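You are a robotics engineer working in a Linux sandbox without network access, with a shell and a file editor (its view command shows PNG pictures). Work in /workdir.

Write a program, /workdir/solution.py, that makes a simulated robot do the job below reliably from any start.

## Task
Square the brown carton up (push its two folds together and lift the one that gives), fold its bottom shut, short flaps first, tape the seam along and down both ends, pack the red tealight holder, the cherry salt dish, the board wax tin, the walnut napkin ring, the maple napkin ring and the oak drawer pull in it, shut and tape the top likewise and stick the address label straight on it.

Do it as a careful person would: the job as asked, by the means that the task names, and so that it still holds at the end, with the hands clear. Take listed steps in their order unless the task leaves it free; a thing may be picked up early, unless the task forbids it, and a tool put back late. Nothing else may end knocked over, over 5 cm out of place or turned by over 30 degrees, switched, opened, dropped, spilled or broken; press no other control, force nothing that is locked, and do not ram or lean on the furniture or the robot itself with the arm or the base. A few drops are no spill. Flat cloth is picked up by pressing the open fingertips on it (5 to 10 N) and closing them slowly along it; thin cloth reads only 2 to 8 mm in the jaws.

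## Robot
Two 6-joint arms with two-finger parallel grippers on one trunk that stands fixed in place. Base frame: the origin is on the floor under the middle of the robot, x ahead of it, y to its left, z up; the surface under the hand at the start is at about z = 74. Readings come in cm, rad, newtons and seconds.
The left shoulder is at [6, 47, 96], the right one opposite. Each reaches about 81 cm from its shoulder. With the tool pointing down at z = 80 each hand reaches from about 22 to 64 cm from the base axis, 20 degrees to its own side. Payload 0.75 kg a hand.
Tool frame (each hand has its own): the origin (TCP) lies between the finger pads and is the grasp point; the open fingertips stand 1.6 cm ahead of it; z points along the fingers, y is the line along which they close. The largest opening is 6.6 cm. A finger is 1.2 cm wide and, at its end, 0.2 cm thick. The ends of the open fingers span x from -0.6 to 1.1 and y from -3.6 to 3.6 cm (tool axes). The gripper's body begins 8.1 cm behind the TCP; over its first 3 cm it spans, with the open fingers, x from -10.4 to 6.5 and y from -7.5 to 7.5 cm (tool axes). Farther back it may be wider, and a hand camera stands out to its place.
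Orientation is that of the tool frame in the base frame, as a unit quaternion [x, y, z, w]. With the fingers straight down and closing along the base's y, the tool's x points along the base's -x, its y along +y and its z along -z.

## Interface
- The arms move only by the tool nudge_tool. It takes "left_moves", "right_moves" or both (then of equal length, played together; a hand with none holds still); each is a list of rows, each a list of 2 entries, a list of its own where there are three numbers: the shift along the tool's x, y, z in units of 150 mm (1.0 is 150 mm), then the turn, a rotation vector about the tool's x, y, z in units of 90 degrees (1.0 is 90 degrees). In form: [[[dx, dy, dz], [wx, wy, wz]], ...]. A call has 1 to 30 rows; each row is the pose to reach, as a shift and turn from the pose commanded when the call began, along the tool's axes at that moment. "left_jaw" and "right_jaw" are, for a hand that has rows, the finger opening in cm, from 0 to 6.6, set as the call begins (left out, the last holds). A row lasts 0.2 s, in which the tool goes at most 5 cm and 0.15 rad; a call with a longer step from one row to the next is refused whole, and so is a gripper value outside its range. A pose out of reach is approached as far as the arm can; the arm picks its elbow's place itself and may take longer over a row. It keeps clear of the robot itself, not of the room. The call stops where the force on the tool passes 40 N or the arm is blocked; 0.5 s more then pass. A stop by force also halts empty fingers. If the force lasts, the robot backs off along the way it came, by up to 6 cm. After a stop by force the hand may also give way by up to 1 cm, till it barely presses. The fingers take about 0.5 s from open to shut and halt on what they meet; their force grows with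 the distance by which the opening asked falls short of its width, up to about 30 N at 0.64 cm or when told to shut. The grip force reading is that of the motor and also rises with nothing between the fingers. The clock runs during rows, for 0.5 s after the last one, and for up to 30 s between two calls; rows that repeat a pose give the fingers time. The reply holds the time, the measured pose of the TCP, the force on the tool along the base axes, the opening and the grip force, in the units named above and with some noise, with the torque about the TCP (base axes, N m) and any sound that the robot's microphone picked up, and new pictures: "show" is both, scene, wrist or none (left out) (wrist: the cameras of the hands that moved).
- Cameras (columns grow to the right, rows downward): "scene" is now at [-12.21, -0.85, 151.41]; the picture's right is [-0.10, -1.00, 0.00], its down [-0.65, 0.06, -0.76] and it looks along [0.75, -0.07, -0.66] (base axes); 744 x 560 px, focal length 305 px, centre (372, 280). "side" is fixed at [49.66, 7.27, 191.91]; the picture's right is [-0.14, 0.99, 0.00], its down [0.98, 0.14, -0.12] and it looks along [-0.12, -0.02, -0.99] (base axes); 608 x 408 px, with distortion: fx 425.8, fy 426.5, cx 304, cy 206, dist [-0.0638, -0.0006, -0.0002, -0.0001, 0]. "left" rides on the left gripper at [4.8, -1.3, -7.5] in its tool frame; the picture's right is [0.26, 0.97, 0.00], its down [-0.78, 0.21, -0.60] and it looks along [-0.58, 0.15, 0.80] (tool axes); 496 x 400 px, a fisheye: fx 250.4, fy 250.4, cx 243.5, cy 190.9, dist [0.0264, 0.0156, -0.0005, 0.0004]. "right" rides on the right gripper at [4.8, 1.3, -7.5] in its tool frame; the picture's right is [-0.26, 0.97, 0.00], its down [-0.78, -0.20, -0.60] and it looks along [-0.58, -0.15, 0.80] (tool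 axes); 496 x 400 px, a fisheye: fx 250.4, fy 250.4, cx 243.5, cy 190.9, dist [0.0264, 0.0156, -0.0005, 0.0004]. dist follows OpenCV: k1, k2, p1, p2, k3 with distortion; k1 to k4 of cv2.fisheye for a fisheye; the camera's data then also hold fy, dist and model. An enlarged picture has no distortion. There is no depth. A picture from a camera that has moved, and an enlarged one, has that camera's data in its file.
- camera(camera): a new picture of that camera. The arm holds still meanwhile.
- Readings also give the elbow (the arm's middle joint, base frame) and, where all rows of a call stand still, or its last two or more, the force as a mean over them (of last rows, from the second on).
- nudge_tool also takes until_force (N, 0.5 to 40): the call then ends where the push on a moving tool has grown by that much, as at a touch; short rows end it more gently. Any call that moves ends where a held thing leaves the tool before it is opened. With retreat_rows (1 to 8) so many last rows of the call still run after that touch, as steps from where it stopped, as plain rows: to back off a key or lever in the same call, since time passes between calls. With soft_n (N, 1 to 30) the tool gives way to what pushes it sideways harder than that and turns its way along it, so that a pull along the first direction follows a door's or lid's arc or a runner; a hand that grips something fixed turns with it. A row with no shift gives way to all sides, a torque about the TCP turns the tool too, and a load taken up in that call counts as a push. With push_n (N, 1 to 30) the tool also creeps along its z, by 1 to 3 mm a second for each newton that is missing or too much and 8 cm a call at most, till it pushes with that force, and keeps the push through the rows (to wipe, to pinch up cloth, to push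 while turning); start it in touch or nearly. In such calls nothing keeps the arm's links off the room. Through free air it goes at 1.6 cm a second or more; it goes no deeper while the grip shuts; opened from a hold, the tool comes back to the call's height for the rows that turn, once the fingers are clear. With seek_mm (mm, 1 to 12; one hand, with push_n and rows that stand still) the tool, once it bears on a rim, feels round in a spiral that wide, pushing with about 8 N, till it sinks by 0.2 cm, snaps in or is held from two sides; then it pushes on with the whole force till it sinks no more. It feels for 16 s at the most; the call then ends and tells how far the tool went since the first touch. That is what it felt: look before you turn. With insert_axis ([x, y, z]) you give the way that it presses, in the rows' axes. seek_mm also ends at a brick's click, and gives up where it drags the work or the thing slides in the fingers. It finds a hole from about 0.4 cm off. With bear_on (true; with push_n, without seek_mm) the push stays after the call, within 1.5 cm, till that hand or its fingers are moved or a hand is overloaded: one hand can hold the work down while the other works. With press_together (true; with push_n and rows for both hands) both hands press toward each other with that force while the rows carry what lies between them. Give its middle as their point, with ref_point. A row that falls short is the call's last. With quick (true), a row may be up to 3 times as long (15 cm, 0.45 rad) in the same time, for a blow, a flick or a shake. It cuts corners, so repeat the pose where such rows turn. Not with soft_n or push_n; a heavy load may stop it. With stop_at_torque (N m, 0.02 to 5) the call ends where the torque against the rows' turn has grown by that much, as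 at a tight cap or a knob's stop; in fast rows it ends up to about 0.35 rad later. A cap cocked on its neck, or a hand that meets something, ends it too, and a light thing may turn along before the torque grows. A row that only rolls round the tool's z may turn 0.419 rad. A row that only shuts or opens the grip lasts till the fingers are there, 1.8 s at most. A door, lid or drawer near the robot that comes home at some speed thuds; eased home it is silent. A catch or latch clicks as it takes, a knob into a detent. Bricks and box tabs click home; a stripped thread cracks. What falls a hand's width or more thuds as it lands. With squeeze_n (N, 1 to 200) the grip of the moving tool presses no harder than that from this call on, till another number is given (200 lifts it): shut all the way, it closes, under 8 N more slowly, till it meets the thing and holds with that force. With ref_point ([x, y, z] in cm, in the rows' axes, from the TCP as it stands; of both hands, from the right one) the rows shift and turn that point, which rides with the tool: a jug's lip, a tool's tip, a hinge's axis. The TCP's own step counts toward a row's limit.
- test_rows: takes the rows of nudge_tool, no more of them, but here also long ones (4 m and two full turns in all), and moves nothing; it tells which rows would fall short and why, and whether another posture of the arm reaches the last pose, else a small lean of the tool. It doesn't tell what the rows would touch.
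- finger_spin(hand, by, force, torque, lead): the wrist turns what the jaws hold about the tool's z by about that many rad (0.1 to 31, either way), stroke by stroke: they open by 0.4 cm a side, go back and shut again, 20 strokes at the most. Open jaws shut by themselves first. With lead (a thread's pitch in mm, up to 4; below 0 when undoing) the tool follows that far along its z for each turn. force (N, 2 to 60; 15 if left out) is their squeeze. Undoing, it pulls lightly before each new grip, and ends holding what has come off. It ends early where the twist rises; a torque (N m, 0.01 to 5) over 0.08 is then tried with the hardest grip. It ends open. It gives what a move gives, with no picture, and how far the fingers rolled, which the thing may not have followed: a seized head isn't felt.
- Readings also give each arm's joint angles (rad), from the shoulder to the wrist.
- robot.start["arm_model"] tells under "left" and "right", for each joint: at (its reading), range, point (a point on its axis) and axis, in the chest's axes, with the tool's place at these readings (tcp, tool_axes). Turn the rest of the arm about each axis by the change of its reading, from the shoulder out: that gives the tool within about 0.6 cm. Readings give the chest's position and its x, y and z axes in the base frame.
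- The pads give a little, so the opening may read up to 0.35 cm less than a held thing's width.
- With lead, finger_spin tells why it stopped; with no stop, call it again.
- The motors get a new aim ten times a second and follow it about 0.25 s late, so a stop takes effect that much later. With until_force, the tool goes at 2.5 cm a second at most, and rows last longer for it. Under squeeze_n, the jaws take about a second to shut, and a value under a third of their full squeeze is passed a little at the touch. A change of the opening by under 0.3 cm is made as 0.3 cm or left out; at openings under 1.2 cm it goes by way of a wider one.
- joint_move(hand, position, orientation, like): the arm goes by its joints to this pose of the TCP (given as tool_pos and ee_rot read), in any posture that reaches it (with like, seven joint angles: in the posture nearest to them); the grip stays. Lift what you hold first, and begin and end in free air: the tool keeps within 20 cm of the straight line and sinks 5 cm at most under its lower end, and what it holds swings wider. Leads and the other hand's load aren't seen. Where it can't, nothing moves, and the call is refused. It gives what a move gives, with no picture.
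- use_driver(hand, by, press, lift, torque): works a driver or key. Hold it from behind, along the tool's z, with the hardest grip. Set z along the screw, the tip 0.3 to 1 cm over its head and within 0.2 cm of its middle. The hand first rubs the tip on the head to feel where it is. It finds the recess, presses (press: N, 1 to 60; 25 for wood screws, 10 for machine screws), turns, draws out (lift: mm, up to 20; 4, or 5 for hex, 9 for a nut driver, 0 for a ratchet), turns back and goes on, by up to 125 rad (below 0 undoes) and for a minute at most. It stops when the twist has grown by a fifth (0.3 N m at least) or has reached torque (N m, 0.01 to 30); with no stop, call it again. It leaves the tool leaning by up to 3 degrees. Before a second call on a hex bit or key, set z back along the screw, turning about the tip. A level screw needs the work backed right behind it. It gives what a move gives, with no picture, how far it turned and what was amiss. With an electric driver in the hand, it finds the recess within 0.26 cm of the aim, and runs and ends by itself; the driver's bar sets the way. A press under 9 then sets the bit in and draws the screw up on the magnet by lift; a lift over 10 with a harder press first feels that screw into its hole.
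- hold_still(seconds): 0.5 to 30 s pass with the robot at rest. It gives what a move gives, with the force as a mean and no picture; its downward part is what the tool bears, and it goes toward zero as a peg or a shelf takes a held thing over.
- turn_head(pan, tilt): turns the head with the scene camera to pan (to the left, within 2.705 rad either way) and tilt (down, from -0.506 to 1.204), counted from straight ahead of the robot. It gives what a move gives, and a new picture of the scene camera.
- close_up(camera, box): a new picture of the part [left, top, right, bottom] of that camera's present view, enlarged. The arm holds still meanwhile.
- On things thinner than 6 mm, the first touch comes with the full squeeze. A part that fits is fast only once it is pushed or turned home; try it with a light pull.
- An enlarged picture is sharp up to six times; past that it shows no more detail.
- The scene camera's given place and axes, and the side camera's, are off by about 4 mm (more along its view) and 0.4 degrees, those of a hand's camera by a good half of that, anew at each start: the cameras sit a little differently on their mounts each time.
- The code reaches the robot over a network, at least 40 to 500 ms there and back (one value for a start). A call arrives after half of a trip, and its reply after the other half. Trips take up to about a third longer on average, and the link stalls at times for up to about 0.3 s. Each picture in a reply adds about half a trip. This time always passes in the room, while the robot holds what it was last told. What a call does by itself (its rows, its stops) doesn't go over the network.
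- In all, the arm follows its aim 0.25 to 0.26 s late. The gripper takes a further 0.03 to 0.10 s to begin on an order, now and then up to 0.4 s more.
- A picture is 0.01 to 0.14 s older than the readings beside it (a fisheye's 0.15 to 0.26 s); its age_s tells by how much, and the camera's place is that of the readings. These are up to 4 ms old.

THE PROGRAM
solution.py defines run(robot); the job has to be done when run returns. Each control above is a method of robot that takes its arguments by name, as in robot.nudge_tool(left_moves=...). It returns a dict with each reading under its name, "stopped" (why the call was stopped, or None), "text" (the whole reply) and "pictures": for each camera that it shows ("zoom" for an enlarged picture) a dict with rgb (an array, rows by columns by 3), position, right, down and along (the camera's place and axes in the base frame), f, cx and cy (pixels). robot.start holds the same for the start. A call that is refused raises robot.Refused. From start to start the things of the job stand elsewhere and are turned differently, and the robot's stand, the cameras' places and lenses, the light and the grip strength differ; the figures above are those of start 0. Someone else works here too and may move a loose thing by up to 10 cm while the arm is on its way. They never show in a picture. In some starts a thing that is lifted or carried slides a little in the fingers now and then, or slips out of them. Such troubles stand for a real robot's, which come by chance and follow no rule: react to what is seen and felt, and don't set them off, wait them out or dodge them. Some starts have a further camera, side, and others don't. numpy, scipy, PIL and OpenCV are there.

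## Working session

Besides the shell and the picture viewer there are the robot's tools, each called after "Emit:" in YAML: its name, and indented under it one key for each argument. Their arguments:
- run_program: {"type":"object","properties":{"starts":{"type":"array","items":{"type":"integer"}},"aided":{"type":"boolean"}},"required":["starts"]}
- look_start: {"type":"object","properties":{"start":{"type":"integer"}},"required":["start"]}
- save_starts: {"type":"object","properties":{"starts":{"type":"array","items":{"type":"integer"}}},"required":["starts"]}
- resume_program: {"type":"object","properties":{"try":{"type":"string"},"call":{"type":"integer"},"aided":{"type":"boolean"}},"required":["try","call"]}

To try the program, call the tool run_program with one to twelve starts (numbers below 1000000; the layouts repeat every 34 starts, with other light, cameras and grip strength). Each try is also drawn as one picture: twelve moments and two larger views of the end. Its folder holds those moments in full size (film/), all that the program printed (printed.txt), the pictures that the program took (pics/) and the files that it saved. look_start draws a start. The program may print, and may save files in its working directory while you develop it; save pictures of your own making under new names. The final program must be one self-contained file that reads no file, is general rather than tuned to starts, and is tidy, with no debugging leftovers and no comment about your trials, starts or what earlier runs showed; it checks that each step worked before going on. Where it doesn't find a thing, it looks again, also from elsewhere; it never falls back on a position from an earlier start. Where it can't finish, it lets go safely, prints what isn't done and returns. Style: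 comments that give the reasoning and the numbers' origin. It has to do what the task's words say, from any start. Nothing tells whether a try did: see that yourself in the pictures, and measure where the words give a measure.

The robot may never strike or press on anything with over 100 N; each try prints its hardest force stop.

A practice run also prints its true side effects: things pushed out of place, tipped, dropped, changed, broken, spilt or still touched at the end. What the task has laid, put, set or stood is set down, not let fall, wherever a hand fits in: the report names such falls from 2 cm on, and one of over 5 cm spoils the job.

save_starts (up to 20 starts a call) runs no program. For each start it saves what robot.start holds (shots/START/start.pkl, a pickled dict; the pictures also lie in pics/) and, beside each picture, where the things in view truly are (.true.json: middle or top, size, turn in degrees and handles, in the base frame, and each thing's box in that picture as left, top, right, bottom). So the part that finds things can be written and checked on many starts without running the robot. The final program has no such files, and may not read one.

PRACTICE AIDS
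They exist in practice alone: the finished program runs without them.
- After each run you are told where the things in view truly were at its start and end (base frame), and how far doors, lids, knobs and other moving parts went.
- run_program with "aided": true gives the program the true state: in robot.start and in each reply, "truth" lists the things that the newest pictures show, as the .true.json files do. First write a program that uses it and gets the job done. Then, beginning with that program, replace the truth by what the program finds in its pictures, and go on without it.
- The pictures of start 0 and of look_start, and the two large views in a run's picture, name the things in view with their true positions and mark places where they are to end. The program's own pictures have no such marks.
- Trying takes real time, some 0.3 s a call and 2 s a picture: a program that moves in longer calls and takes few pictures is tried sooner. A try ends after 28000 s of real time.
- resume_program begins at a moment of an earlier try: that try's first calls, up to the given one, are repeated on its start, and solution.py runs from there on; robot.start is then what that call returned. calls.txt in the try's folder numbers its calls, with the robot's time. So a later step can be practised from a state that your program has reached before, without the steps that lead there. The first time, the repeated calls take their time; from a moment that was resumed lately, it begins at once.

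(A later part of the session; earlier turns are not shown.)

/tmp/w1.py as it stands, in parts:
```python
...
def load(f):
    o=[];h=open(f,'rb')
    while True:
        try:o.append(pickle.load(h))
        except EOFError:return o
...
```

```bash
cd /workdir/dev/p; cat a_core.py
```

```text
"""Makes up a folding carton with two arms: square, shut, tape, pack, shut, tape, label.

Lengths are in cm, forces in N, and angles in degrees unless a name says otherwise. A pose is
(position, rotation matrix) of a TCP in the base frame. A third entry, where there is one, is the
force that the work is expected to put on the tool there.
"""
import itertools
from contextlib import suppress
from functools import partial

import cv2
import numpy as np
from scipy import ndimage
from scipy.optimize import least_squares
from scipy.spatial.transform import Rotation

X, Y, Z = np.eye(3)
NONE = np.zeros(3)
rad, deg = np.radians, np.degrees
TABLE = 74.0  # height of the work top, from the task's words; the fingertips check it by touch
DECK_FRONT, DECK_TOP = 18.0, 83.0  # the robot's own deck, on which the arms stand


class Trouble(Exception):
    """A step did not come out as it should."""


class Halted(Trouble):
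    """The robot cut a move short, or would have had to."""


# ---------------------------------------------------------------------------------------------
# Geometry
# ---------------------------------------------------------------------------------------------

def vec(*values):
    return np.array(values, float)


def unit(v):
    return np.asarray(v, float) / np.linalg.norm(v)


def spin(rotation_vector):
    return Rotation.from_rotvec(rotation_vector).as_matrix()


def spin_of(R):
    return Rotation.from_matrix(R).as_rotvec()


def turn(axis, angle):
    return spin(unit(axis) * rad(angle))


def heading(angle):
    """The level unit vector at this angle from the base's x."""
    return vec(np.cos(rad(angle)), np.sin(rad(angle)), 0)


def azimuth(v):
    return float(deg(np.arctan2(v[1], v[0])))


def level(v):
    return vec(v[0], v[1], 0)


def left_of(v):
    return vec(-v[1], v[0], 0)


def wrap(angle, period=360):
    return (angle + period / 2) % period - period / 2


def frame_zx(z, x):
    """Tool axes with the fingers along z and the tool's x as near to x as may be."""
    z = unit(z)
    x = unit(x - z * (x @ z))
    return np.column_stack([x, np.cross(z, x), z])


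def frame_zy(z, y):
    return frame_zx(z, np.cross(y, z))


def leaning(*leans):
    """Direction of fingers that point down while the wrist leans by (way, angle) pairs."""
    return -unit(Z + sum(np.tan(rad(angle)) * way for way, angle in leans))


DOWN = frame_zy(-Z, Y)
TIP = vec(0, 0, 1.6)  # the fingertips in the tool frame


def tip_at(point, R, force=NONE):
    """The pose that puts the fingertips at a point."""
    return point - R @ TIP, R, force


# ---------------------------------------------------------------------------------------------
# The arms
# ---------------------------------------------------------------------------------------------

def about_y(a):
    return np.array([[np.cos(a), 0, np.sin(a)], [0, 1, 0], [-np.sin(a), 0, np.cos(a)]])


def about_z(a):
    return np.array([[np.cos(a), -np.sin(a), 0], [np.sin(a), np.cos(a), 0], [0, 0, 1]])


class Arm:
    """Kinematics of one arm, how it gives under load, and what it was last told.

    Joint angles are in rad, without the third entry of the readings, which never moves. "Read"
    poses are those of the robot's interface, "true" ones have the calibration applied.
    """

    # Links and joint ranges as in robot.start["arm_model"]; the upper arm is cranked by BEND.
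    UPPER, FORE, HAND, BEND = 30.59, 30.0, 20.0, 0.1974
    REACH = 60.0  # from the shoulder to the wrist, with the elbow still bent by 16 degrees
    LOW = vec(-3.054, -1.815, 0.035, -3.054, -1.8326, -3.054)
    HIGH = vec(3.054, 1.2217, 3.107, 3.054, 2.199, 3.054)
    # The servos of this arm type: give per N m, dead band of their friction and standing bias.
    # Friction grows by 0.55 of the give that the weight causes. The last joint's give includes
    # that of the fingers.
    GIVE = rad([0.5, 0.14, 0.14, 1.0, 0.4, 4.0])
    DEAD = rad([0.1, 0.23, 0.2, 0.18, 0.22, 0.17])
    BIAS = rad([0, 0.2, -0.14, 0, 0, -0.1])

    def __init__(self, name, side):
        self.name, self.side = name, side
        self.shoulder = vec(6, 47 * side, 96)
        self.calibrate(np.zeros(11))
        self.load = []        # (force, point in the tool frame) of what the hand carries
        self.push_at = TIP    # where the expected force of a pose acts
        self.aim = None       # true pose aimed at, with its expected force
        self.sent = None      # read pose last commanded: the rows of the next call start from it
        self.q = None         # joint angles of the aim
        self.jaw = None       # opening last asked for
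        self.slack = np.zeros(6)  # -1..1: on which side of its dead band each joint stands

    def calibrate(self, errors):
        """Takes six joint zero errors, the base's shift and the base's tilt about x and y."""
        self.errors = errors
        self.zero, self.shift = errors[:6], errors[6:9]
        self.tilt = spin(vec(errors[9], errors[10], 0))

    def chain(self, q):
        """Read TCP, tool axes, elbow, wrist and the joints' axes at these angles."""
        waist = about_z(-self.side * q[0])
        elbow = self.shoulder + waist @ about_y(q[1] + self.BEND)[:, 2] * self.UPPER
        fore = waist @ about_y(q[1] + q[2])
        wrist = elbow + fore[:, 2] * self.FORE
        rolled = fore @ about_z(-self.side * q[3])
        R = rolled @ about_y(q[4]) @ about_z(-self.side * q[5])
        axes = [-self.side * Z, waist[:, 1], waist[:, 1], -self.side * fore[:, 2], rolled[:, 1],
                -self.side * R[:, 2]]
        return wrist + R[:, 2] * self.HAND, R, elbow, wrist, axes

    def true_pose(self, q):
        p, R = self.chain(q + self.zero)[:2]
        return self.shoulder + self.shift + self.tilt @ (p - self.shoulder), self.tilt @ R

    def postures(self, p, R):
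        """The joint angles within range that give a true pose: the wrist flipped or not."""
        R = self.tilt.T @ R
        w = self.tilt.T @ (p - self.shift - self.shoulder) - R[:, 2] * self.HAND
        cosine = (w @ w - self.UPPER ** 2 - self.FORE ** 2) / (2 * self.UPPER * self.FORE)
        if abs(cosine) > 1:
            return []
        bend = np.arccos(cosine)
        lean = np.arctan2(np.hypot(w[0], w[1]), w[2]) - np.arctan2(
            self.FORE * np.sin(bend), self.UPPER + self.FORE * cosine)
        waist = np.arctan2(w[1], w[0])
        M = (about_z(waist) @ about_y(lean + bend)).T @ R
        found = []
        for s in (1, -1):
            q = vec(-self.side * waist, lean - self.BEND, bend + self.BEND,
                    -self.side * np.arctan2(s * M[1, 2], s * M[0, 2]),
                    s * np.arccos(np.clip(M[2, 2], -1, 1)),
                    -self.side * np.arctan2(s * M[2, 1], -s * M[2, 0]))
            q = wrap(q - self.zero, 2 * np.pi)
            if np.all(q >= self.LOW) and np.all(q <= self.HIGH):
                found.append(q)
        return found

    def posture(self, p, R, like=None, bend=0):
        """Of those, the one with the wrist bent down (1) or up (-1), else the nearest to some angles."""
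        like = self.q if like is None else like
        found = self.postures(p, R)
        if not found:
            raise Halted(f"the {self.name} hand can't reach {np.round(p)}")
        return min(found, key=lambda q: (q[4] * bend < 0, np.abs(q - like).sum()))

    def within_reach(self, pose):
        """The pose, leant toward the shoulder about its point of work if the wrist is too far out."""
        p, R = pose[:2]
        pivot = p + R @ self.push_at
        wrist, shoulder = p - R[:, 2] * self.HAND - pivot, self.shoulder + self.shift - pivot
        # Low down, the shoulder's stop leaves less reach: the elbow has to bend to get there.
        below = np.arccos(unit(wrist - shoulder)[2]) - (self.HIGH[1] + self.BEND + self.zero[1] - 0.02)
        reach = min(self.REACH, (self.UPPER + self.FORE) * np.cos(max(below, 0)))
        a, b = np.linalg.norm(wrist), np.linalg.norm(shoulder)
        angles = np.arccos(np.clip([wrist @ shoulder / (a * b),
                                    (a * a + b * b - reach ** 2) / (2 * a * b)], -1, 1))
        if angles[0] <= angles[1]:
            return pose
        lean = turn(np.cross(wrist, shoulder), min(deg(angles[0] - angles[1]), 35))
        return (pivot + lean @ (p - pivot), lean @ R) + tuple(pose[2:])

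    def ease(self, *poses):
        """Degrees from the nearest joint stop, or from a straight elbow or wrist, along poses."""
        way = []
        for pose in poses:
            found = [q for q in self.postures(*pose[:2]) if q[4] > 0]
            if not found or (way and np.abs(found[0] - way[-1]).max() > 1.5):  # a wrist would flip
                return -90
            way += found
        q = np.array(way)
        return deg(min((q - self.LOW).min(), (self.HIGH - q).min(), q[:, 2].min() - self.BEND,
                       np.abs(q[:, 4]).min() - 0.1))

    def torques(self, q, force=NONE):
        """Joint torques in N m: from the weights (link masses in kg), and from a force."""
        p, R, elbow, wrist, axes = self.chain(q)
        hubs = [self.shoulder, self.shoulder, elbow, wrist, wrist, wrist]
        links = [(0.8, 0.3 * self.shoulder + 0.7 * elbow, 1), (0.75, (elbow + wrist) / 2, 2),
                 (0.12, wrist + 3 * R[:, 2], 4), (0.75, wrist + R @ vec(-1, 0, 10), 5)]
        weights = [(-9.81 * mass * Z, at, last) for mass, at, last in links]
        weights += [(weight, p + R @ at, 5) for weight, at in self.load]

        def total(forces):
            F, at, last = (np.array(column) for column in zip(*forces))
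            moments = np.cross(at[None] - np.array(hubs)[:, None], F[None])
            borne = last[None] >= np.arange(6)[:, None]
            return np.einsum('jki,ji,jk->j', moments, np.array(axes), borne) / 100

        return total(weights), total([(force, p + R @ self.push_at, 5)])

    def command_for(self, q, force=NONE):
        """The angles to ask for, so that the soft joints come to rest at q."""
        weight, push = self.torques(q, force)
        friction = self.DEAD + 0.55 * np.abs(weight) * self.GIVE
        return q - (weight + push) * self.GIVE - self.BIAS + self.slack * friction


class Body:
    """The robot, moved in true coordinates and with the give of its joints allowed for."""

    ROW_SHIFT, ROW_TURN, ROWS = 4.9, 0.148, 30  # just inside the limits of nudge_tool

    def __init__(self, robot):
        self.robot = robot
        self.reading = self.start = robot.start
        self.left, self.right = Arm('left', 1), Arm('right', -1)
        self.arms = (self.left, self.right)
        self.heard = []
        for arm in self.arms:
            arm.q = self.angles(arm)
            arm.aim = self.pose(arm) + (NONE,)
            arm.sent = arm.chain(arm.q)[:2]

    def call(self, control, **arguments):
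        try:
            reply = getattr(self.robot, control)(**arguments)
        except self.robot.Refused as refusal:
            raise Halted(f'{control} was refused: {refusal}') from refusal
        if 'left_tool_pos' in reply:
            self.reading = reply
        for line in reply['text'].splitlines():
            if line.startswith('heard'):
                self.heard += [word.strip() for word in line[6:].split(',')]
        return reply

    def angles(self, arm):
        return np.delete(np.array(self.reading[arm.name + '_joint angles'], float), 2)

    def joints(self, arm):
        """The angles, and what the finer reading of the position adds to them."""
        q = self.angles(arm)
        return q, np.array(self.reading[arm.name + '_tool_pos']) - arm.chain(q)[0]

    def pose(self, arm):
        """True pose now."""
        q, fine = self.joints(arm)
        p, R = arm.true_pose(q)
        return p + fine, R

    def tip(self, arm):
        p, R = self.pose(arm)
        return p + R @ TIP

    def lag(self, arm):
        """How far the hand stands from its aim: what it touches shows in this."""
        return self.pose(arm)[0] - arm.aim[0]

    def opening(self, arm):
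        return self.reading[arm.name + '_gripper_width']

    def wait(self, seconds):
        self.call('hold_still', seconds=seconds)

    def anchor(self, arm):
        """Sends the hand to its aim again by an absolute move; the rows of later calls build on it."""
        asked = arm.command_for(arm.q)
        p, R = arm.chain(asked)[:2]
        reply = self.call('joint_move', hand=arm.name, position=p.tolist(),
                          orientation=Rotation.from_matrix(R).as_quat().tolist(),
                          like=np.insert(asked, 2, 0).tolist())
        arm.sent = p, R
        if reply['stopped']:
            self.halt(reply['stopped'])

    @staticmethod
    def arc(arm, pose, bend=1):
        """A way to a pose that is even in the joints, so that it may change the wrist's bend."""
        goal = arm.posture(*arm.within_reach(pose)[:2], bend=bend)
        return list(np.linspace(arm.q, goal, int(np.abs(goal - arm.q).max() / 0.11) + 2)[1:])

    def move(self, left=None, right=None, step=4.0, twist=0.12, hold=0, **options):
        """Takes one hand or both through poses or joint angles, by step cm and twist rad to a row."""
        ways = {arm: [way] if isinstance(way, tuple) else list(way)
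                for arm, way in zip(self.arms, (left, right)) if way is not None}
        rows = self.plan(ways, step, twist)
        rows += rows[-1:] * hold
        for first in range(0, len(rows), self.ROWS):
            batch = rows[first:first + self.ROWS]
            for arm in ways:
                p0, R0 = arm.sent
                arm.jaw = options.get(arm.name + '_jaw', arm.jaw)
                options[arm.name + '_moves'] = [
                    [(R0.T @ (p - p0) / 15).tolist(), (spin_of(R0.T @ R) / (np.pi / 2)).tolist()]
                    for p, R in (row[arm][0] for row in batch)]
            reply = self.call('nudge_tool', **options)
            for arm in ways:
                arm.sent, arm.aim, arm.q, arm.slack = batch[-1][arm]
            if reply['stopped']:
                self.halt(reply['stopped'])
            if 'out of reach' in reply['text']:
                self.halt('a hand fell short of its way')
        if any(np.abs(self.angles(arm) - arm.q).max() > 1.5 for arm in ways):
            self.halt('a wrist has flipped')

    def plan(self, ways, step, twist):
        """Rows as {arm: (read pose to ask for, aim, its angles, slack)}."""
        def between(a, b, share):
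            pose = (a[0] + (b[0] - a[0]) * share, a[1] @ spin(spin_of(a[1].T @ b[1]) * share))
            return pose + tuple(f + (g - f) * share for f, g in zip(a[2:], b[2:]))

        def parts(pairs, shift, angle):
            need = [1e-6]
            for a, b in pairs:
                need += [np.linalg.norm(b[0] - a[0]) / shift,
                         np.linalg.norm(spin_of(a[1].T @ b[1])) / angle]
                # The softest way to push gives 1 cm for about 4 N.
                need += [np.linalg.norm(g - f) / 4 / shift for f, g in zip(a[2:], b[2:])]
            return int(np.ceil(max(need) - 1e-7))

        last = {arm: (arm.sent, arm.aim, arm.q, arm.slack) for arm in ways}
        before = {arm: arm.slack for arm in ways}
        rows = []
        try:
            for index in range(max(map(len, ways.values()))):
                legs, jointed = {}, {}
                for arm, way in ways.items():
                    goal = way[min(index, len(way) - 1)]
                    if not isinstance(goal, tuple):
                        jointed[arm], goal = (last[arm][2], goal), arm.true_pose(goal)
                    legs[arm] = (last[arm][1], (goal + (NONE,))[:3])
                count = parts(legs.values(), step, twist)
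                for i in range(1, count + 1):
                    new = {}
                    for arm, (a, b) in legs.items():
                        was = last[arm][2]
                        if arm in jointed:
                            q = np.average(jointed[arm], axis=0, weights=(count - i, i))
                            aim = arm.true_pose(q) + (NONE,)
                        else:
                            aim = arm.within_reach(between(a, b, i / count))
                            q = arm.posture(*aim[:2], like=was)
                        if np.abs(q - was).max() > 0.9:
                            raise Halted(f'the {arm.name} wrist would flip near {np.round(aim[0])}')
                        # A joint crosses its dead band once it has turned back by about 0.1 deg.
                        arm.slack = np.clip(arm.slack + (q - was) / rad(0.08), -1, 1)
                        new[arm] = (arm.chain(arm.command_for(q, aim[2]))[:2], aim, q, arm.slack)
                    fine = parts([(last[arm][0], new[arm][0]) for arm in ways],
                                 self.ROW_SHIFT, self.ROW_TURN)
                    rows += [{arm: (between(last[arm][0], new[arm][0], j / fine),) + new[arm][1:]
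                              for arm in ways} for j in range(1, fine + 1)]
                    last = new
        finally:
            for arm in ways:
                arm.slack = before[arm]
        return rows

    def shift(self, arm, by, **options):
        self.move(**{arm.name: (arm.aim[0] + by, arm.aim[1])}, **options)

    def go(self, arm, way, **options):
        self.move(**{arm.name: way}, **options)

    def jaws(self, arm, width, rows=4, **options):
        self.move(**{arm.name: arm.aim, arm.name + '_jaw': width}, hold=rows - 1, **options)

    def halt(self, reason):
        """After a stop the robot's aims are no longer ours: start afresh from where it stands."""
        for arm in self.arms:
            arm.q = self.angles(arm)
            arm.aim = self.pose(arm) + (NONE,)
            arm.sent = arm.chain(arm.q)[:2]
        raise Halted(reason)
```

```bash
cd /workdir/dev/p; cat g_fold.py; sed -n 1,75p e_square.py; cat b_sight.py | sed -n 1,90p
```

```text
# ---------------------------------------------------------------------------------------------
# Folding the flaps at the carton's upper end
# ---------------------------------------------------------------------------------------------

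def on_flap(angle, radius, force=0):
    """A fingertip on the outer face of a flap: (inward, up) from the crease, and the flap's push."""
    along = vec(np.sin(rad(angle)), np.cos(rad(angle)))
    out = vec(-along[1], along[0])
    return radius * along + CARD * out, force * out


def in_air(inward, up):
    return vec(inward, up), vec(0, 0)


class Folding(Step):
    """Opposite flaps are always pushed at once, since the carton is too light to stay put."""

    def at_short_flaps(self, spot, push, leans):
        """Left hand at the near flap, right hand at the far one, each leaning outward.

        They also lean to their own sides, from tips on the other side of the seam, so that their
        bodies pass between the long flaps.
        """
        carton, poses = self.carton, []
        for side, lean in zip((-1, 1), leans):
            out, aside = side * carton.e, side * carton.n
            point = (carton.top + (LENGTH / 2 + CARD / 2 - spot[0]) * out + 2.5 * aside
                     + (spot[1] - 0.6) * Z)
            poses.append(tip_at(point, frame_zx(leaning((-aside, 15), (out, lean)), -aside),
                                push[1] * Z - push[0] * out))
        return poses

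    def at_long_flaps(self, spot, push, lean):
        """Each hand at the long flap on its side, leaning outward, with its block outside."""
        carton, poses = self.carton, []
        for out, block_side in ((carton.n, carton.n), (-carton.n, 0.6 * carton.e - carton.n)):
            point = carton.top + (WIDTH / 2 + CARD / 2 - spot[0]) * out + (spot[1] - 0.2) * Z
            poses.append(tip_at(point, frame_zx(leaning((out, lean)), -block_side),
                                push[1] * Z - push[0] * out))
        return poses

    def aside(self, poses, by, up):
        return [(pose[0] + side * by * self.carton.n + up * Z, pose[1]) for pose, side in zip(poses, (1, -1))]

    def spread_long_flaps(self):
        """Bends the long flaps out and down, which makes room for the hand that packs."""
        self.reach(self.at_long_flaps(*in_air(-2, 16), 15), left_jaw=0, right_jaw=0)
        self.hands([self.at_long_flaps(*in_air(2.5, up), 12) for up in (10.5, 6.3)], step=2)
        self.hands([self.at_long_flaps(*in_air(*spot), 10)
                    for spot in ((-2, 6.3), (-5, 4.5), (-6.5, 2), (-6.5, 0.3))], step=1)
        self.body.wait(3)
        self.hands([self.at_long_flaps(*in_air(*spot), 12) for spot in ((-5, 4), (-3, 9), (-6, 15))], step=2)
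        self.bench.retire()
        self.bench.carton = self.carton.changed([4, 6], -45)
        self.bench.see_carton(shape=[4, 5, 6, 7], arm=self.left)
        if self.carton.flaps[LONG].max() > -30:
            raise Trouble('a long flap has sprung back')

    def fold_short_flaps(self):
        """A crease springs back by up to 60 degrees, so the flaps go well into the carton."""
        start = in_air(-2.8 + min(0, 6.3 * np.sin(rad(self.carton.flaps[SHORT].min()))), 6.3)
        poses = self.at_short_flaps(*start, (15, -8))
        self.reach(self.aside(poses, 16, 7), left_jaw=0, right_jaw=0)
        self.hands([self.aside(poses, 4, 2.5), poses], step=2.5)
        for angle, radius, force, leans in ((-3, 6.3, 0, (15, -8)), (10, 6.3, 8, (15, -3)),
                                            (35, 6.3, 7, (16, 5)), (65, 6.2, 7, (18, 12)),
                                            (90, 5.6, 7, (18, 14)), (115, 5, 6, (10, 9)),
                                            (138, 4.6, 6, (3, 3)), (149, 4.4, 7, (0, 0))):
            self.hands([self.at_short_flaps(*on_flap(angle, radius, force), leans)], step=1)
            log_flaps(self, f'short {angle}')
        self.body.wait(4)
        self.hands([self.at_short_flaps(*in_air(*spot), leans) for spot, leans in (
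            ((3.5, -1), (5, 3)), ((3, 5), (10, 3)), ((3, 9.5), (15, -8)))], step=1.5)
        self.hands([self.aside([arm.aim for arm in self.body.arms], by, up) for by, up in ((5, 2.5), (13, 6))])
        log_flaps(self, 'short free')

    def short_flaps_down(self):
        self.bench.carton = self.carton.changed([5, 7], 88)
        edges = self.bench.see_carton()
        for flap in SHORT:
            down, up = (max(self.carton.flap_fit(edges, flap, angle) for angle in angles)
                        for angles in (range(76, 125, 4), range(-20, 60, 4)))
            log(f'  flap {flap} down {down:.2f} up {up:.2f}')
            if up > down + 0.1:
                self.bench.carton = self.carton.changed(4 + flap, 0)
        return self.carton.flaps[SHORT].min() > 0

    def fold_long_flaps(self):
        first = min(self.carton.flaps[LONG].min(), 0)
        outside = on_flap(first, 6.5)[0] + vec(-3.2, 0)
        self.reach(self.at_long_flaps(*in_air(outside[0] - 1, 16), 32))
        self.hands([self.at_long_flaps(*in_air(*outside), 32)], step=2.5)

        def push(*stages, **options):
            self.hands([self.at_long_flaps(*on_flap(angle, 6.4, force), 32) for angle, force in stages],
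                       step=1, **options)
            log_flaps(self, f'long {stages[-1]}')

        push((first, 0), (first + 12, 4), (max(first + 30, 0), 7))
        # At 25 degrees they meet the edges of short flaps that aren't quite level, and have to
        # wedge them down. The hands stay 1 cm farther apart than aimed, or 3 if that hasn't worked.
        for force in (8, 13, 18, 23):
            push((35, force), hold=2)
            if (self.body.lag(self.left) - self.body.lag(self.right)) @ self.carton.n < 1.8:
                break
        else:
            push((first, 0))
            raise Trouble('the long flaps jam on the short ones')
        push((60, 8), (80, 8), (91, 10))
        self.body.wait(6)
        self.hands([self.at_long_flaps(*in_air(*spot), 30) for spot in ((4.5, 4), (2, 8), (-4, 13))], step=2)
        self.bench.carton = self.carton.changed([4, 6], 52)

    def hold_shut(self):
        """The open left hand comes down astride the seam before the long flaps have sprung back far."""
        carton, body = self.carton, self.body
        R = frame_zy(-Z + 0.15 * carton.e, carton.n)
        spot = carton.top - 4 * carton.e
        self.bench.retire(self.right)
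        self.fly(self.left, tip_at(spot + 9 * Z, R), left_jaw=6.6)
        log_flaps(self, 'above')
        self.press(self.left, [tip_at(spot + 4.5 * Z, R), tip_at(spot + 0.5 * Z, R, 6 * Z), tip_at(spot, R, 15 * Z)])
        if body.lag(self.left)[2] > 0.25:  # the tape would fix the flaps as they stand
            log_flaps(self, 'harder')
            self.press(self.left, tip_at(spot, R, 23 * Z))
        if body.lag(self.left)[2] > 0.7:
            raise Trouble("the long flaps can't be pressed flat")
        log_flaps(self, 'held'); log_hand(self, 'held', self.left)
        self.bench.carton = carton.changed([3, 4, 5, 6, 7], 90)
        self.bench.see_carton(hidden=0.11)  # by the hand, and the seam perhaps by tape

    def shut(self):
        self.bench.retire()
        self.bench.see_carton(shape=[4, 5, 6, 7], arm=self.left)
        if self.carton.flaps[LONG].max() < 25:  # else an earlier attempt has got beyond this
            self.fold_short_flaps()
            if not self.short_flaps_down():
                raise Trouble('a short flap has stayed up')
        self.fold_long_flaps()
        self.hold_shut()


# ---------------------------------------------------------------------------------------------
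# What all steps of the job share
# ---------------------------------------------------------------------------------------------

def poke(arm, point, force=NONE):
    """Fingertips at a point, as upright as the arm's reach of 60 cm to the wrist allows."""
    outward = level(point - arm.shoulder)
    lean = deg(np.arcsin(np.clip((np.linalg.norm(outward) - 55) / 21.6, 0.1, 0.6)))
    return tip_at(point, frame_zx(leaning((-unit(outward), lean)), -outward), force)


def raised(pose, by):
    return pose[0] + by * Z, pose[1]


class Step:
    def __init__(self, bench):
        self.bench, self.body = bench, bench.body
        self.left, self.right = self.body.arms

    @property
    def carton(self):
        return self.bench.carton

    def hands(self, poses, **options):
        """Moves both hands through a list of (left pose, right pose)."""
        self.body.move(*map(list, zip(*poses)), **options)

    def reach(self, poses, **options):
        """Takes both hands to poses through free air; the wrists keep their bends."""
        self.body.move(*(self.body.arc(arm, pose, arm.q[4]) for arm, pose in zip(self.body.arms, poses)),
                       step=4.8, twist=0.14, **options)

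    def fly(self, arm, pose, bend=1, **options):
        """Takes one hand to a pose through free air."""
        self.body.go(arm, self.body.arc(arm, pose, bend), step=4.8, twist=0.14, **options)

    def press(self, arm, way):
        """Goes down to a pose with a force, and lets all of that force come through.

        A joint that has hardly turned on the way may have its friction on the wrong side.
        """
        self.body.go(arm, way, step=1)
        torques = arm.torques(arm.q, arm.aim[2])[1]
        arm.slack = np.where(np.abs(torques) > 1, -np.sign(torques), arm.slack)
        self.body.go(arm, arm.aim)

    def rise(self, by, *arms):
        self.body.move(**{arm.name: raised(arm.aim, by) for arm in arms or self.body.arms}, step=2)


# ---------------------------------------------------------------------------------------------
# Squaring the carton up
# ---------------------------------------------------------------------------------------------

CORNER = vec(0.84, 0, 1.6)  # the corner of the shut fingertips on their steeper side


def chisel(point, way, tilt, force=NONE):
    """Shut fingers that lean back from a push along a way, their leading corner at a point."""
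    R = frame_zx(leaning((-way, tilt)), way)
    return point - R @ CORNER, R, force


class Squaring(Step):
    # The flat carton opens only if it is pushed close to its creases. The left one is 0.3 cm over
    # the table, and so is the corner of a 1 cm wide fingertip that stands on it at this tilt.
    TILT = 17

    def fold_poses(self, carton, gaps, height, force=NONE):
        """Both hands out from the flat carton's folds, their corners at a height."""
        return [chisel(level(fold) + (TABLE + height) * Z - gap * way, way, self.TILT, force)
                for fold, way, gap in zip(carton.creases()[::2], (carton.e, -carton.e), gaps)]


# ---------------------------------------------------------------------------------------------
# Pictures
# ---------------------------------------------------------------------------------------------

class View:
    """A picture without distortion, and the camera that took it."""

    def __init__(self, picture, mount=np.zeros(6)):
        self.rgb = np.asarray(picture['rgb'], np.float32)
        self.size = vec(*self.rgb.shape[1::-1])
        self.f, self.centre = picture['f'], vec(picture['cx'], picture['cy'])
        self.given = vec(*picture['position']), np.array(
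            [picture['right'], picture['down'], picture['along']], float)
        self.tinted = None
        self.remount(mount)

    def remount(self, mount):
        """Corrects the camera by a shift and a rotation vector in its own axes."""
        position, axes = self.given
        self.position, self.axes = position + mount[:3] @ axes, spin(mount[3:]).T @ axes

    def carried(self, read, true):
        """Moves the camera along with a hand, from that hand's read pose to its true one."""
        R = true[1] @ read[1].T
        self.position, self.axes = true[0] + R @ (self.position - read[0]), self.axes @ R.T
        return self

    def project(self, points):
        local = (np.asarray(points, float) - self.position) @ self.axes.T
        return self.centre + self.f * local[..., :2] / local[..., 2:]

    def rays(self, pixels):
        flat = (np.asarray(pixels, float) - self.centre) / self.f
        return flat @ self.axes[:2] + self.axes[2]

    def onto(self, pixels, z):
        """Where these pixels lie if they show something at that height."""
        rays = self.rays(pixels)
        return self.position + rays * (z - self.position[2]) / rays[..., 2:]

    def scale(self, point):
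        """Pixels to the cm at a point."""
        return self.f / ((point - self.position) @ self.axes[2])

    def tints(self):
        """Each pixel's tint (see Thing). Most of a picture of the work top is wood or card."""
        if self.tinted is None:
            tone = np.log(blurred(self.rgb, 1.0) + 10)
            tone = np.dstack([tone[..., 0] - tone[..., 1], tone[..., 2] - tone[..., 1], tone[..., 1]])
            wooden = (tone[..., 0] > 0.03) & (tone[..., 0] < 0.3) & (tone[..., 1] < -0.12)
            self.tinted = tone - np.median(tone[wooden] if wooden.any() else tone[0], axis=0)
        return self.tinted

    def shows(self, pixels, margin=2):
        return np.all((pixels >= margin) & (pixels <= self.size - 1 - margin), axis=-1)


def sample(image, pixels):
    """The image's values at any array of (column, row)."""
    pixels = np.asarray(pixels, np.float32)
    flat = pixels.reshape(-1, 2)
    padded = np.resize(flat, (len(flat) // 512 + 1, 512, 2))  # remap wants a modest 2-D map
    values = cv2.remap(image, padded, None, cv2.INTER_LINEAR, borderMode=cv2.BORDER_REPLICATE)
    return values.reshape(-1, *image.shape[2:])[:len(flat)].reshape(
        pixels.shape[:-1] + image.shape[2:])


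def blurred(image, sigma):
    return cv2.GaussianBlur(image, (0, 0), sigma)


def peaks(strength, steps):
    """For each row: the step of its highest value, refined by a parabola, and that value."""
    rows = np.arange(len(strength))
    best = np.argmax(strength[:, 1:-1], axis=1) + 1
    a, b, c = (strength[rows, best + i] for i in (-1, 0, 1))
    share = np.clip((a - c) / np.minimum(2 * (a - 2 * b + c), -1e-9), -0.5, 0.5)
    return steps[best] + share * (steps[1] - steps[0]), np.where((b >= a) & (b >= c), b, 0)


# ---------------------------------------------------------------------------------------------
# Calibration: the open fingertips, seen by the scene camera, tie the arms and the camera together
# ---------------------------------------------------------------------------------------------

# The last 3 cm of the open finger on the tool's +y side, as measured in enlarged pictures: four
# corners at the tip, then four farther back. The other finger is its mirror image.
FINGER = np.array([[x, y, z] for z, xs, ys in ((1.6, (-0.16, 0.84), (3.3, 3.44)),
                                               (-1.4, (-1.26, 1.45), (3.61, 4.78)))
```

```bash
cd /workdir/dev; cat p/dev.py; python3 - <<'E'
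import pickle,glob
for f in sorted(glob.glob('../runs/094_*/views.pkl'))[:1]:
    d=pickle.load(open(f,'rb'))
    print(type(d),len(d)); 
    v=d[0]; print(v.keys() if hasattr(v,'keys') else type(v))
    print(v['truth'])
E
```

```text
# ================================ development only ================================
import pickle, glob, time, os
from PIL import Image
np.set_printoptions(precision=2, suppress=True, linewidth=200)
def log(*a):
    with open('log.txt', 'a') as f: print(*a, file=f)
class Dev:
    shots = [(-12.6, -5.4)]; n = 0; seen = {}; truth = {}; body = None
_call = Body.call
def call(self, control, **k):
    Dev.body = self
    r = _call(self, control, **k); Dev.n += 1
    if r.get('truth'): Dev.truth = {t['name']: t for t in r['truth']}; Dev.seen.update(Dev.truth)
    if r.get('stopped'): log(f'  [{Dev.n}] stopped:', r['stopped'][:160])
    for l in r['text'].splitlines():
        if 'out of reach' in l: log(f'  [{Dev.n}]', l[:200])
    if r.get('pictures'):
        with open('pics.pkl', 'ab') as f:
            pickle.dump(dict(n=Dev.n, reading={k: v for k, v in self.reading.items() if k not in ('pictures', 'text', 'truth', 'arm_model')}, truth=dict(Dev.seen), now=list(Dev.truth)), f)
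    return r
Body.call = call
def st(tag='', hands='lr', tr=None):
    b = Dev.body; f = lambda v: ','.join(f'{x:.1f}' for x in v); o = f'[{Dev.n}] {tag}'
    for arm in b.arms:
        if arm.name[0] in hands: o += f' | {arm.name[0]} tip={f(b.tip(arm))} e={f(b.lag(arm))} F={",".join("%.0f" % x for x in b.reading[arm.name + "_force"])} w={b.opening(arm)}'
    log(o + (' | ' + trs(tr) if tr else ''))
def trs(keys='all'):
    o = []
    for n, t in Dev.truth.items():
        if n == 'brown carton': o.insert(0, f'C {t["centre"]} yaw {t["yaw"]:.0f} tilt {t["tilt"]}')
        elif 'now' in t: o.append(''.join(w[0] for w in n[13:].replace(" flap", "").replace("bottom", "B").replace("top", "T").split()) + f'={t["now"]:.0f}')
    return ' '.join(sorted(x for x in o if keys == 'all' or x[0] == 'C' or x[:2] in keys.split()))
def save(job, tag):
    st0 = job.body.start; job.body.start = {k: v for k, v in st0.items() if k != 'arm_model'}
    rb = job.body.robot; rd = job.body.reading; job.body.robot = None; job.body.reading = {k: v for k, v in rd.items() if k not in ('pictures', 'arm_model')}
    def flat(o, memo={}): return o
    import copyreg, io
    class P(pickle.Pickler):
        def reducer_override(s, o):
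            if type(o).__name__ in CLASSES and not isinstance(o, type): return (eval, (f"__import__('types').SimpleNamespace(cls_='{type(o).__name__}')",), o.__dict__)
            return NotImplemented
    with open(f'ck_{tag}.pkl', 'wb') as f: P(f).dump((job, Dev.n, Dev.seen))
    job.body.robot = rb; job.body.reading = rd; log(f'== {tag} at call {Dev.n}')
CLASSES = ('Body', 'Arm', 'Bench', 'Carton', 'Thing', 'FingerShot', 'View')
def revive(o, memo):
    if id(o) in memo: return memo[id(o)]
    if hasattr(o, 'cls_'):
        n = memo[id(o)] = object.__new__(globals()[o.cls_]); n.__dict__.update({k: revive(v, memo) for k, v in o.__dict__.items() if k != 'cls_'}); return n
    if type(o) in (list, tuple): return type(o)(revive(v, memo) for v in o)
    if type(o) is dict: return {k: revive(v, memo) for k, v in o.items()}
    return o
def restore(robot, run, tag):
    """run: glob of run folders; the checkpoint whose truth is nearest to robot.start's is taken"""
    now = {t['name']: t for t in robot.start.get('truth') or []}; best = []
    for f in sorted(glob.glob(f'/workdir/runs/{run}*/ck_{tag}.pkl')):
        raw, n, seen = pickle.load(open(f, 'rb')); rd = raw.body.reading
        d = sum(np.abs(np.subtract(t['centre'], seen[k]['centre'])).sum() for k, t in now.items() if k in seen and 'centre' in t)
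        d += sum(np.abs(np.subtract(rd[k], robot.start[k])).sum() for k in ('left_tool_pos', 'right_tool_pos') if k in robot.start)
        best.append((round(d, 1), -len(best), f, raw, n, seen))
    d, _, f, raw, Dev.n, Dev.seen = min(best, key=lambda b: b[:2]); log('restored', f, d)
    Dev.start = int(f.split('start')[-1].split('/')[0].split('_')[0])
    job = revive(raw, {}); job.body.robot = robot; Dev.body = job.body
    return job
_plan = Body.plan
def plan(self, ways, *a):
    rows = _plan(self, ways, *a); Dev.rows = [{arm.name: r[arm] for arm in r} for r in rows]; return rows
Body.plan = plan
_move = Body.move
def move(self, *a, **k):
    try: _move(self, *a, **k)
    finally:
        with open('moves.pkl', 'ab') as f:
            pickle.dump(dict(n=Dev.n, rows=getattr(Dev, 'rows', None), hold=k.get('hold', 0), tag=getattr(Dev, 'tag', ''), zero={a.name: a.errors for a in self.arms}, load={a.name: a.load for a in self.arms},
                             reading={k: v for k, v in self.reading.items() if k not in ('pictures', 'text', 'truth', 'arm_model')}), f)
Body.move = move
def ctruth():
    t = Dev.seen['brown carton']; return vec(*t['centre'][:2], t['yaw'])
def log_seen(c):
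    t = Dev.seen.get('brown carton', {}); log(f'  [{Dev.n}] seen', c.state[:4].round(1), c.state[4:8].round(), f'fit {c.fit:.2f}', trs())
def log_fold(job, tag):
    l, r = job.corners(); t = Dev.seen['brown carton']
    log(f'  [{Dev.n}] {tag}: h {l[2]-74:.2f},{r[2]-74:.2f} span {np.linalg.norm(r-l):.2f}', f"lw {Dev.seen['brown carton left wall']['now']:.0f}/{t['tilt']:.0f} yaw {t['yaw']:.0f}")

def cpose():
    """true carton: tube middle, e, n (standing only)"""
    c = Dev.seen['brown carton']; a = rad(c['yaw']); u = vec(np.cos(a), np.sin(a), 0); e = u if u[0] > 0 else -u
    b = Dev.truth.get('brown carton back wall')
    if b is not None and 'brown carton' in Dev.truth: m = (vec(*c['centre']) + vec(*b['centre'])) / 2
    else: m = vec(*c['centre']) + 8.17 * left_of(u) * (1 if c['centre'][2] > 83 else -1)
    return m, e, left_of(e)
def cstr():
    m, e, n = cpose(); return f'C {m[0]:.1f},{m[1]:.1f},{m[2]-74:.1f} y{azimuth(e):.0f} t{Dev.seen["brown carton"]["tilt"]:.0f} w{Dev.seen["brown carton left wall"]["now"]:.0f}'
def fstr(end=None):
    if end is None: end = 'bottom' if Dev.seen['brown carton']['centre'][2] > 83 else 'top'
    return end[0] + ' ' + ' '.join(f'{w[0]}{Dev.truth.get(f"brown carton {w} {end} flap", {}).get("now", np.nan):.0f}' for w in ('left', 'right', 'front', 'back'))
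def f1(v): return ','.join(f'{x:.1f}' for x in v)
def log_hand(step, tag, *arms):
    b = step.body
    log(f'  [{Dev.n}] {tag}:', *[f'{a.name[0]} lag {f1(b.lag(a))} w {b.opening(a)} |' for a in arms], cstr())
def log_flaps(step, tag):
    b = step.body; log(f'  [{Dev.n}] {tag}:', fstr(), '| lag', *[f1(b.lag(a)) for a in b.arms], cstr())
def log_gun(step, tag):
    b = step.body; g = Dev.seen['red tape gun']; C = vec(*g['centre']); H = vec(*g['handles'][0]); u = unit(C - H)
    p, R = b.pose(b.right); w = unit(np.cross(u, R[:, 1])); a = turn(w, 10.25) @ u; r = C + 14 * a + 5.1 * np.cross(w, a)
    m, e, n = cpose(); top = m + 5.2 * Z; d = r - top; v = p + R @ b.right.push_at - top
    log(f'  [{Dev.n}] {tag}: roller {d@e:.1f},{d@n:.1f},{d[2]:.1f} rigid {v@e:.1f},{v@n:.1f},{v[2]:.1f} p{deg(np.arctan2(-a[2], a@e)):.0f} lean {deg(np.arcsin(a@n)):.0f} lag {f1(b.lag(b.right))} w {b.opening(b.right)} M {np.dot(b.reading["right_moment"], n):.2f} H {f1(R.T @ (H - p))}', ','.join(b.heard), fstr()[-7:], cstr()[:-7])
def log_goods(step):
    m, e, n = cpose()
    log('    ', *[f"{k.split()[-2][:4]}({d@e:.1f},{d@n:.1f},{t['foot_top_z'][0]-74:.1f})t{t['tilt']:.0f}" for k in Packing.SLOTS if k in Dev.seen for t in [Dev.seen[k]] for d in [vec(*t['centre']) - m] if np.linalg.norm(d) < 13], cstr())
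def log_label(step, tag):
    t = Dev.seen['address label']; m, e, n = cpose(); d = vec(*t['centre']) - m - 5.2 * Z; b = step.body
    log(f'  [{Dev.n}] {tag}: label {d@e:.1f},{d@n:.1f},{d[2]:.1f} yaw {wrap(t["yaw"]-azimuth(e)-90,180):.0f} tilt {t["tilt"]} lag {f1(b.lag(b.right))} w {b.opening(b.right)}', cstr())
def log_seen(c):
    log(f'  [{Dev.n}] seen', f1(c.state[:4]), c.state[4:8].round().astype(int), f'fit {c.fit:.2f} |', cstr(), fstr())
NAMES = 'seen square stand tape1 over shunt spread p1 p2 p3 p4 p5 pack tape2 home label'.split()
def log_trouble(t):
    import traceback
    log('RETRY', f'[{Dev.n}]', t, [f.name for f in traceback.extract_tb(t.__traceback__)][1:6]); st('x'); log(cstr(), fstr())
def drive(robot, first=None, last='label', run='*', tries=4):
    """runs the steps from `first` (restored from the checkpoint before it) to `last`"""
    import traceback
    globals()['ATTEMPTS'] = tries
    try:
        i = NAMES.index(first or 'seen')
        bench = restore(robot, run, NAMES[i - 1]) if i else Bench(Body(robot)); Dev.body = bench.body
        job = Job(bench); names = [n for n in NAMES if n not in NAMES[7:13 - len(bench.goods)]]
        todo = [(n, s) for n, s in zip(names, job.steps) if i <= NAMES.index(n) <= NAMES.index(last)]
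        def wrapped(name, f):
            def g():
                Dev.tag = name; f(); save(bench, name)
                if name == 'seen': open('places.txt', 'w').write(repr(dict(front=float(bench.front), back=float(bench.back), **{t.name: [round(float(v), 2) for v in t.place] for t in [bench.gun, bench.board, bench.label] + bench.goods})))
            return g
        job.steps = [(what, wrapped(n, f)) for n, (what, f) in todo]; job.run()
        return bench
    except Exception: log('CRASH', traceback.format_exc())

def log_shot(step, tag, arm, points, margin):
    log_view(step, tag, step.bench.view(points, margin) if arm is None else step.bench.hand_view(arm, points, margin))
def log_view(step, tag, v):
    with open('views.pkl', 'ab') as f:
        pickle.dump(dict(n=Dev.n, tag=tag, step=Dev.tag, rgb=v.rgb.astype(np.uint8), position=v.position, right=v.axes[0], down=v.axes[1], along=v.axes[2], f=v.f, cx=v.centre[0], cy=v.centre[1], truth=dict(Dev.seen),
                         carton=(step.carton.state, step.carton.height), places={t.name: t.place for t in step.bench.goods + [step.bench.gun, step.bench.label]}, poses=[step.body.pose(a) for a in step.body.arms]), f)
def log_side(step, tag):
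    b = step.body; p, R = b.pose(b.right); pt = p + R @ b.right.push_at
    if 'side' in b.start['pictures']:
        w = View(b.start['pictures']['side']); log_view(step, 'side ' + tag, View(step.bench.close_up('side', w.size, w.project(pt[None]), 10 * w.scale(pt))))
    log_shot(step, 'scene ' + tag, None, pt + 3 * Z, 10)
def _safe(f):
    def g(*a, **k):
        try: return f(*a, **k)
        except Exception as x: log('  logfail', f.__name__, repr(x)); return ''
    return g
for _n in [n for n in globals() if n.startswith('log_') or n in ('cstr', 'fstr', 'st')]: globals()[_n] = _safe(globals()[_n])
<class 'dict'> 15Traceback (most recent call last):
  File "<stdin>", line 5, in <module>
KeyError: 0
```

```bash
cd /workdir/dev; cat > ld94.py <<'E'
import pickle,glob,numpy as np
def load(pat='094'):
    out=[]
    for f in sorted(glob.glob(f'../runs/{pat}_*/views.pkl')):
        with open(f,'rb') as h:
            while True:
                try: v=pickle.load(h)
                except EOFError: break
                if v['tag'].startswith('drop '):
                    v['run']=f.split('/')[2]; v['name']=v['tag'][5:]; v['t']=v['truth'][v['name']]; out.append(v)
    return out
E
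python3 - <<'E'
from ld94 import *
import cv2
vs=load(); print(len(vs)); tiles=[]
for i,v in enumerate(vs):
    t=v['t']
    if t['tilt']>10 and t['foot_top_z'][0]<80 and t['foot_top_z'][0]>70:
        l=(np.array(t['centre'])-v['position'])@np.array([v['right'],v['down'],v['along']]).T
        u=np.array([v['cx'],v['cy']])+v['f']*l[:2]/l[2]; s=v['f']/l[2]
        M=np.array([[20/s,0,100-u[0]*20/s],[0,20/s,100-u[1]*20/s]])
        im=cv2.warpAffine(v['rgb'],M,(200,200),flags=cv2.INTER_CUBIC)
        cv2.putText(im,f"{i} {v['name'].split()[0]} {t['tilt']:.0f}",(2,12),0,0.45,(255,255,0),1); tiles.append(im)
        print(i,v['run'],v['name'],{k:t[k] for k in t if k in('centre','size','yaw','tilt','foot_top_z','axis')},round(s,1))
print(vs[0]['t'])
while len(tiles)%7: tiles.append(tiles[0]*0)
cv2.imwrite('/tmp/t.png',np.vstack([np.hstack(tiles[i:i+7]) for i in range(0,len(tiles),7)])[...,::-1])
E
```

```text
82
2 094_start37 board wax tin {'centre': [46.7, 43.7, 76.3], 'size': [5.5, 5.5, 2.3], 'yaw': 32.0, 'tilt': 180, 'foot_top_z': [75.2, 77.5]} 17.8
3 094_start37 walnut napkin ring {'centre': [36.7, 24.7, 77.5], 'size': [4.7, 4.7, 3.0], 'yaw': 11.0, 'tilt': 92, 'foot_top_z': [74.6, 80.4]} 18.0
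4 094_start37 maple napkin ring {'centre': [47.9, 34.2, 77.6], 'size': [4.7, 4.7, 3.0], 'yaw': 48.0, 'tilt': 90, 'foot_top_z': [74.3, 80.9]} 17.8
5 094_start37 oak drawer pull {'centre': [33.9, 29.2, 76.9], 'size': [4.2, 4.2, 3.5], 'yaw': 9.0, 'tilt': 180, 'foot_top_z': [75.2, 78.7]} 18.4
6 094_start37 red tealight holder {'centre': [22.2, 31.4, 76.6], 'size': [5.2, 5.2, 3.4], 'yaw': -9.0, 'tilt': 90, 'foot_top_z': [74.0, 79.2]} 19.8
8 094_start37 cherry salt dish {'centre': [42.5, 17.3, 76.1], 'size': [5.6, 5.6, 3.0], 'yaw': -42.0, 'tilt': 168, 'foot_top_z': [73.8, 78.3]} 18.3
11 094_start39 board wax tin {'centre': [47.0, 41.3, 76.3], 'size': [5.5, 5.5, 2.3], 'yaw': 125.0, 'tilt': 180, 'foot_top_z': [75.2, 77.5]} 17.6
12 094_start39 maple napkin ring {'centre': [63.1, 51.1, 75.5], 'size': [4.7, 4.7, 3.0], 'yaw': -153.0, 'tilt': 180, 'foot_top_z': [74.0, 77.0]} 16.7
13 094_start39 oak drawer pull {'centre': [52.7, 39.7, 77.1], 'size': [4.2, 4.2, 3.5], 'yaw': 122.0, 'tilt': 78, 'foot_top_z': [73.9, 80.4]} 18.1
23 094_start41 walnut napkin ring {'centre': [92.9, 27.0, 76.4], 'size': [4.7, 4.7, 3.0], 'yaw': 148.0, 'tilt': 90, 'foot_top_z': [73.1, 79.6]} 14.7
25 094_start41 oak drawer pull {'centre': [45.0, 37.1, 76.2], 'size': [4.2, 4.2, 3.5], 'yaw': 50.0, 'tilt': 145, 'foot_top_z': [73.1, 79.3]} 19.7
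33 094_start42 board wax tin {'centre': [38.7, 38.1, 77.9], 'size': [5.5, 5.5, 2.3], 'yaw': 145.0, 'tilt': 84, 'foot_top_z': [74.3, 81.5]} 17.9
36 094_start42 oak drawer pull {'centre': [61.2, 31.6, 75.7], 'size': [4.2, 4.2, 3.5], 'yaw': -7.0, 'tilt': 180, 'foot_top_z': [74.0, 77.5]} 15.7
44 094_start44 red tealight holder {'centre': [59.7, 32.9, 77.8], 'size': [5.2, 5.2, 3.4], 'yaw': -24.0, 'tilt': 90, 'foot_top_z': [75.2, 80.4]} 18.0
46 094_start44 board wax tin {'centre': [56.5, 18.1, 76.7], 'size': [5.5, 5.5, 2.3], 'yaw': -157.0, 'tilt': 84, 'foot_top_z': [72.8, 80.6]} 17.3
48 094_start44 oak drawer pull {'centre': [62.7, 57.1, 75.7], 'size': [4.2, 4.2, 3.5], 'yaw': -102.0, 'tilt': 180, 'foot_top_z': [74.0, 77.5]} 16.7
49 094_start44 cherry salt dish {'centre': [38.1, 35.7, 76.3], 'size': [5.6, 5.6, 3.0], 'yaw': -101.0, 'tilt': 28, 'foot_top_z': [73.2, 79.5]} 18.4
50 094_start44 walnut napkin ring {'centre': [60.7, 49.4, 75.5], 'size': [4.7, 4.7, 3.0], 'yaw': -60.0, 'tilt': 180, 'foot_top_z': [74.0, 77.0]} 16.2
59 094_start45 board wax tin {'centre': [40.9, 33.0, 76.3], 'size': [5.5, 5.5, 2.3], 'yaw': 158.0, 'tilt': 180, 'foot_top_z': [75.2, 77.5]} 18.0
60 094_start45 walnut napkin ring {'centre': [59.9, 36.0, 77.6], 'size': [4.7, 4.7, 3.0], 'yaw': 97.0, 'tilt': 90, 'foot_top_z': [74.4, 80.7]} 17.8
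61 094_start45 oak drawer pull {'centre': [55.6, 33.0, 77.1], 'size': [4.2, 4.2, 3.5], 'yaw': 95.0, 'tilt': 78, 'foot_top_z': [73.9, 80.4]} 18.0
64 094_start48 red tealight holder {'centre': [34.9, 35.4, 76.9], 'size': [5.2, 5.2, 3.4], 'yaw': -26.0, 'tilt': 180, 'foot_top_z': [75.2, 78.6]} 18.5
74 094_start50 red tealight holder {'centre': [63.7, 27.7, 77.8], 'size': [5.2, 5.2, 3.4], 'yaw': -167.0, 'tilt': 90, 'foot_top_z': [75.2, 80.4]} 17.9
75 094_start50 board wax tin {'centre': [54.6, 30.3, 76.3], 'size': [5.5, 5.5, 2.3], 'yaw': -155.0, 'tilt': 180, 'foot_top_z': [75.2, 77.5]} 17.9
76 094_start50 walnut napkin ring {'centre': [69.5, 51.8, 75.5], 'size': [4.7, 4.7, 3.0], 'yaw': -28.0, 'tilt': 180, 'foot_top_z': [74.0, 77.0]} 16.7
78 094_start50 oak drawer pull {'centre': [62.4, 32.1, 76.9], 'size': [4.2, 4.2, 3.5], 'yaw': -176.0, 'tilt': 180, 'foot_top_z': [75.2, 78.7]} 17.8
{'name': 'red tealight holder', 'centre': [33.6, 44.5, 76.9], 'size': [5.2, 5.2, 3.4], 'yaw': 74.0, 'tilt': 0, 'foot_top_z': [75.2, 78.6]}
```

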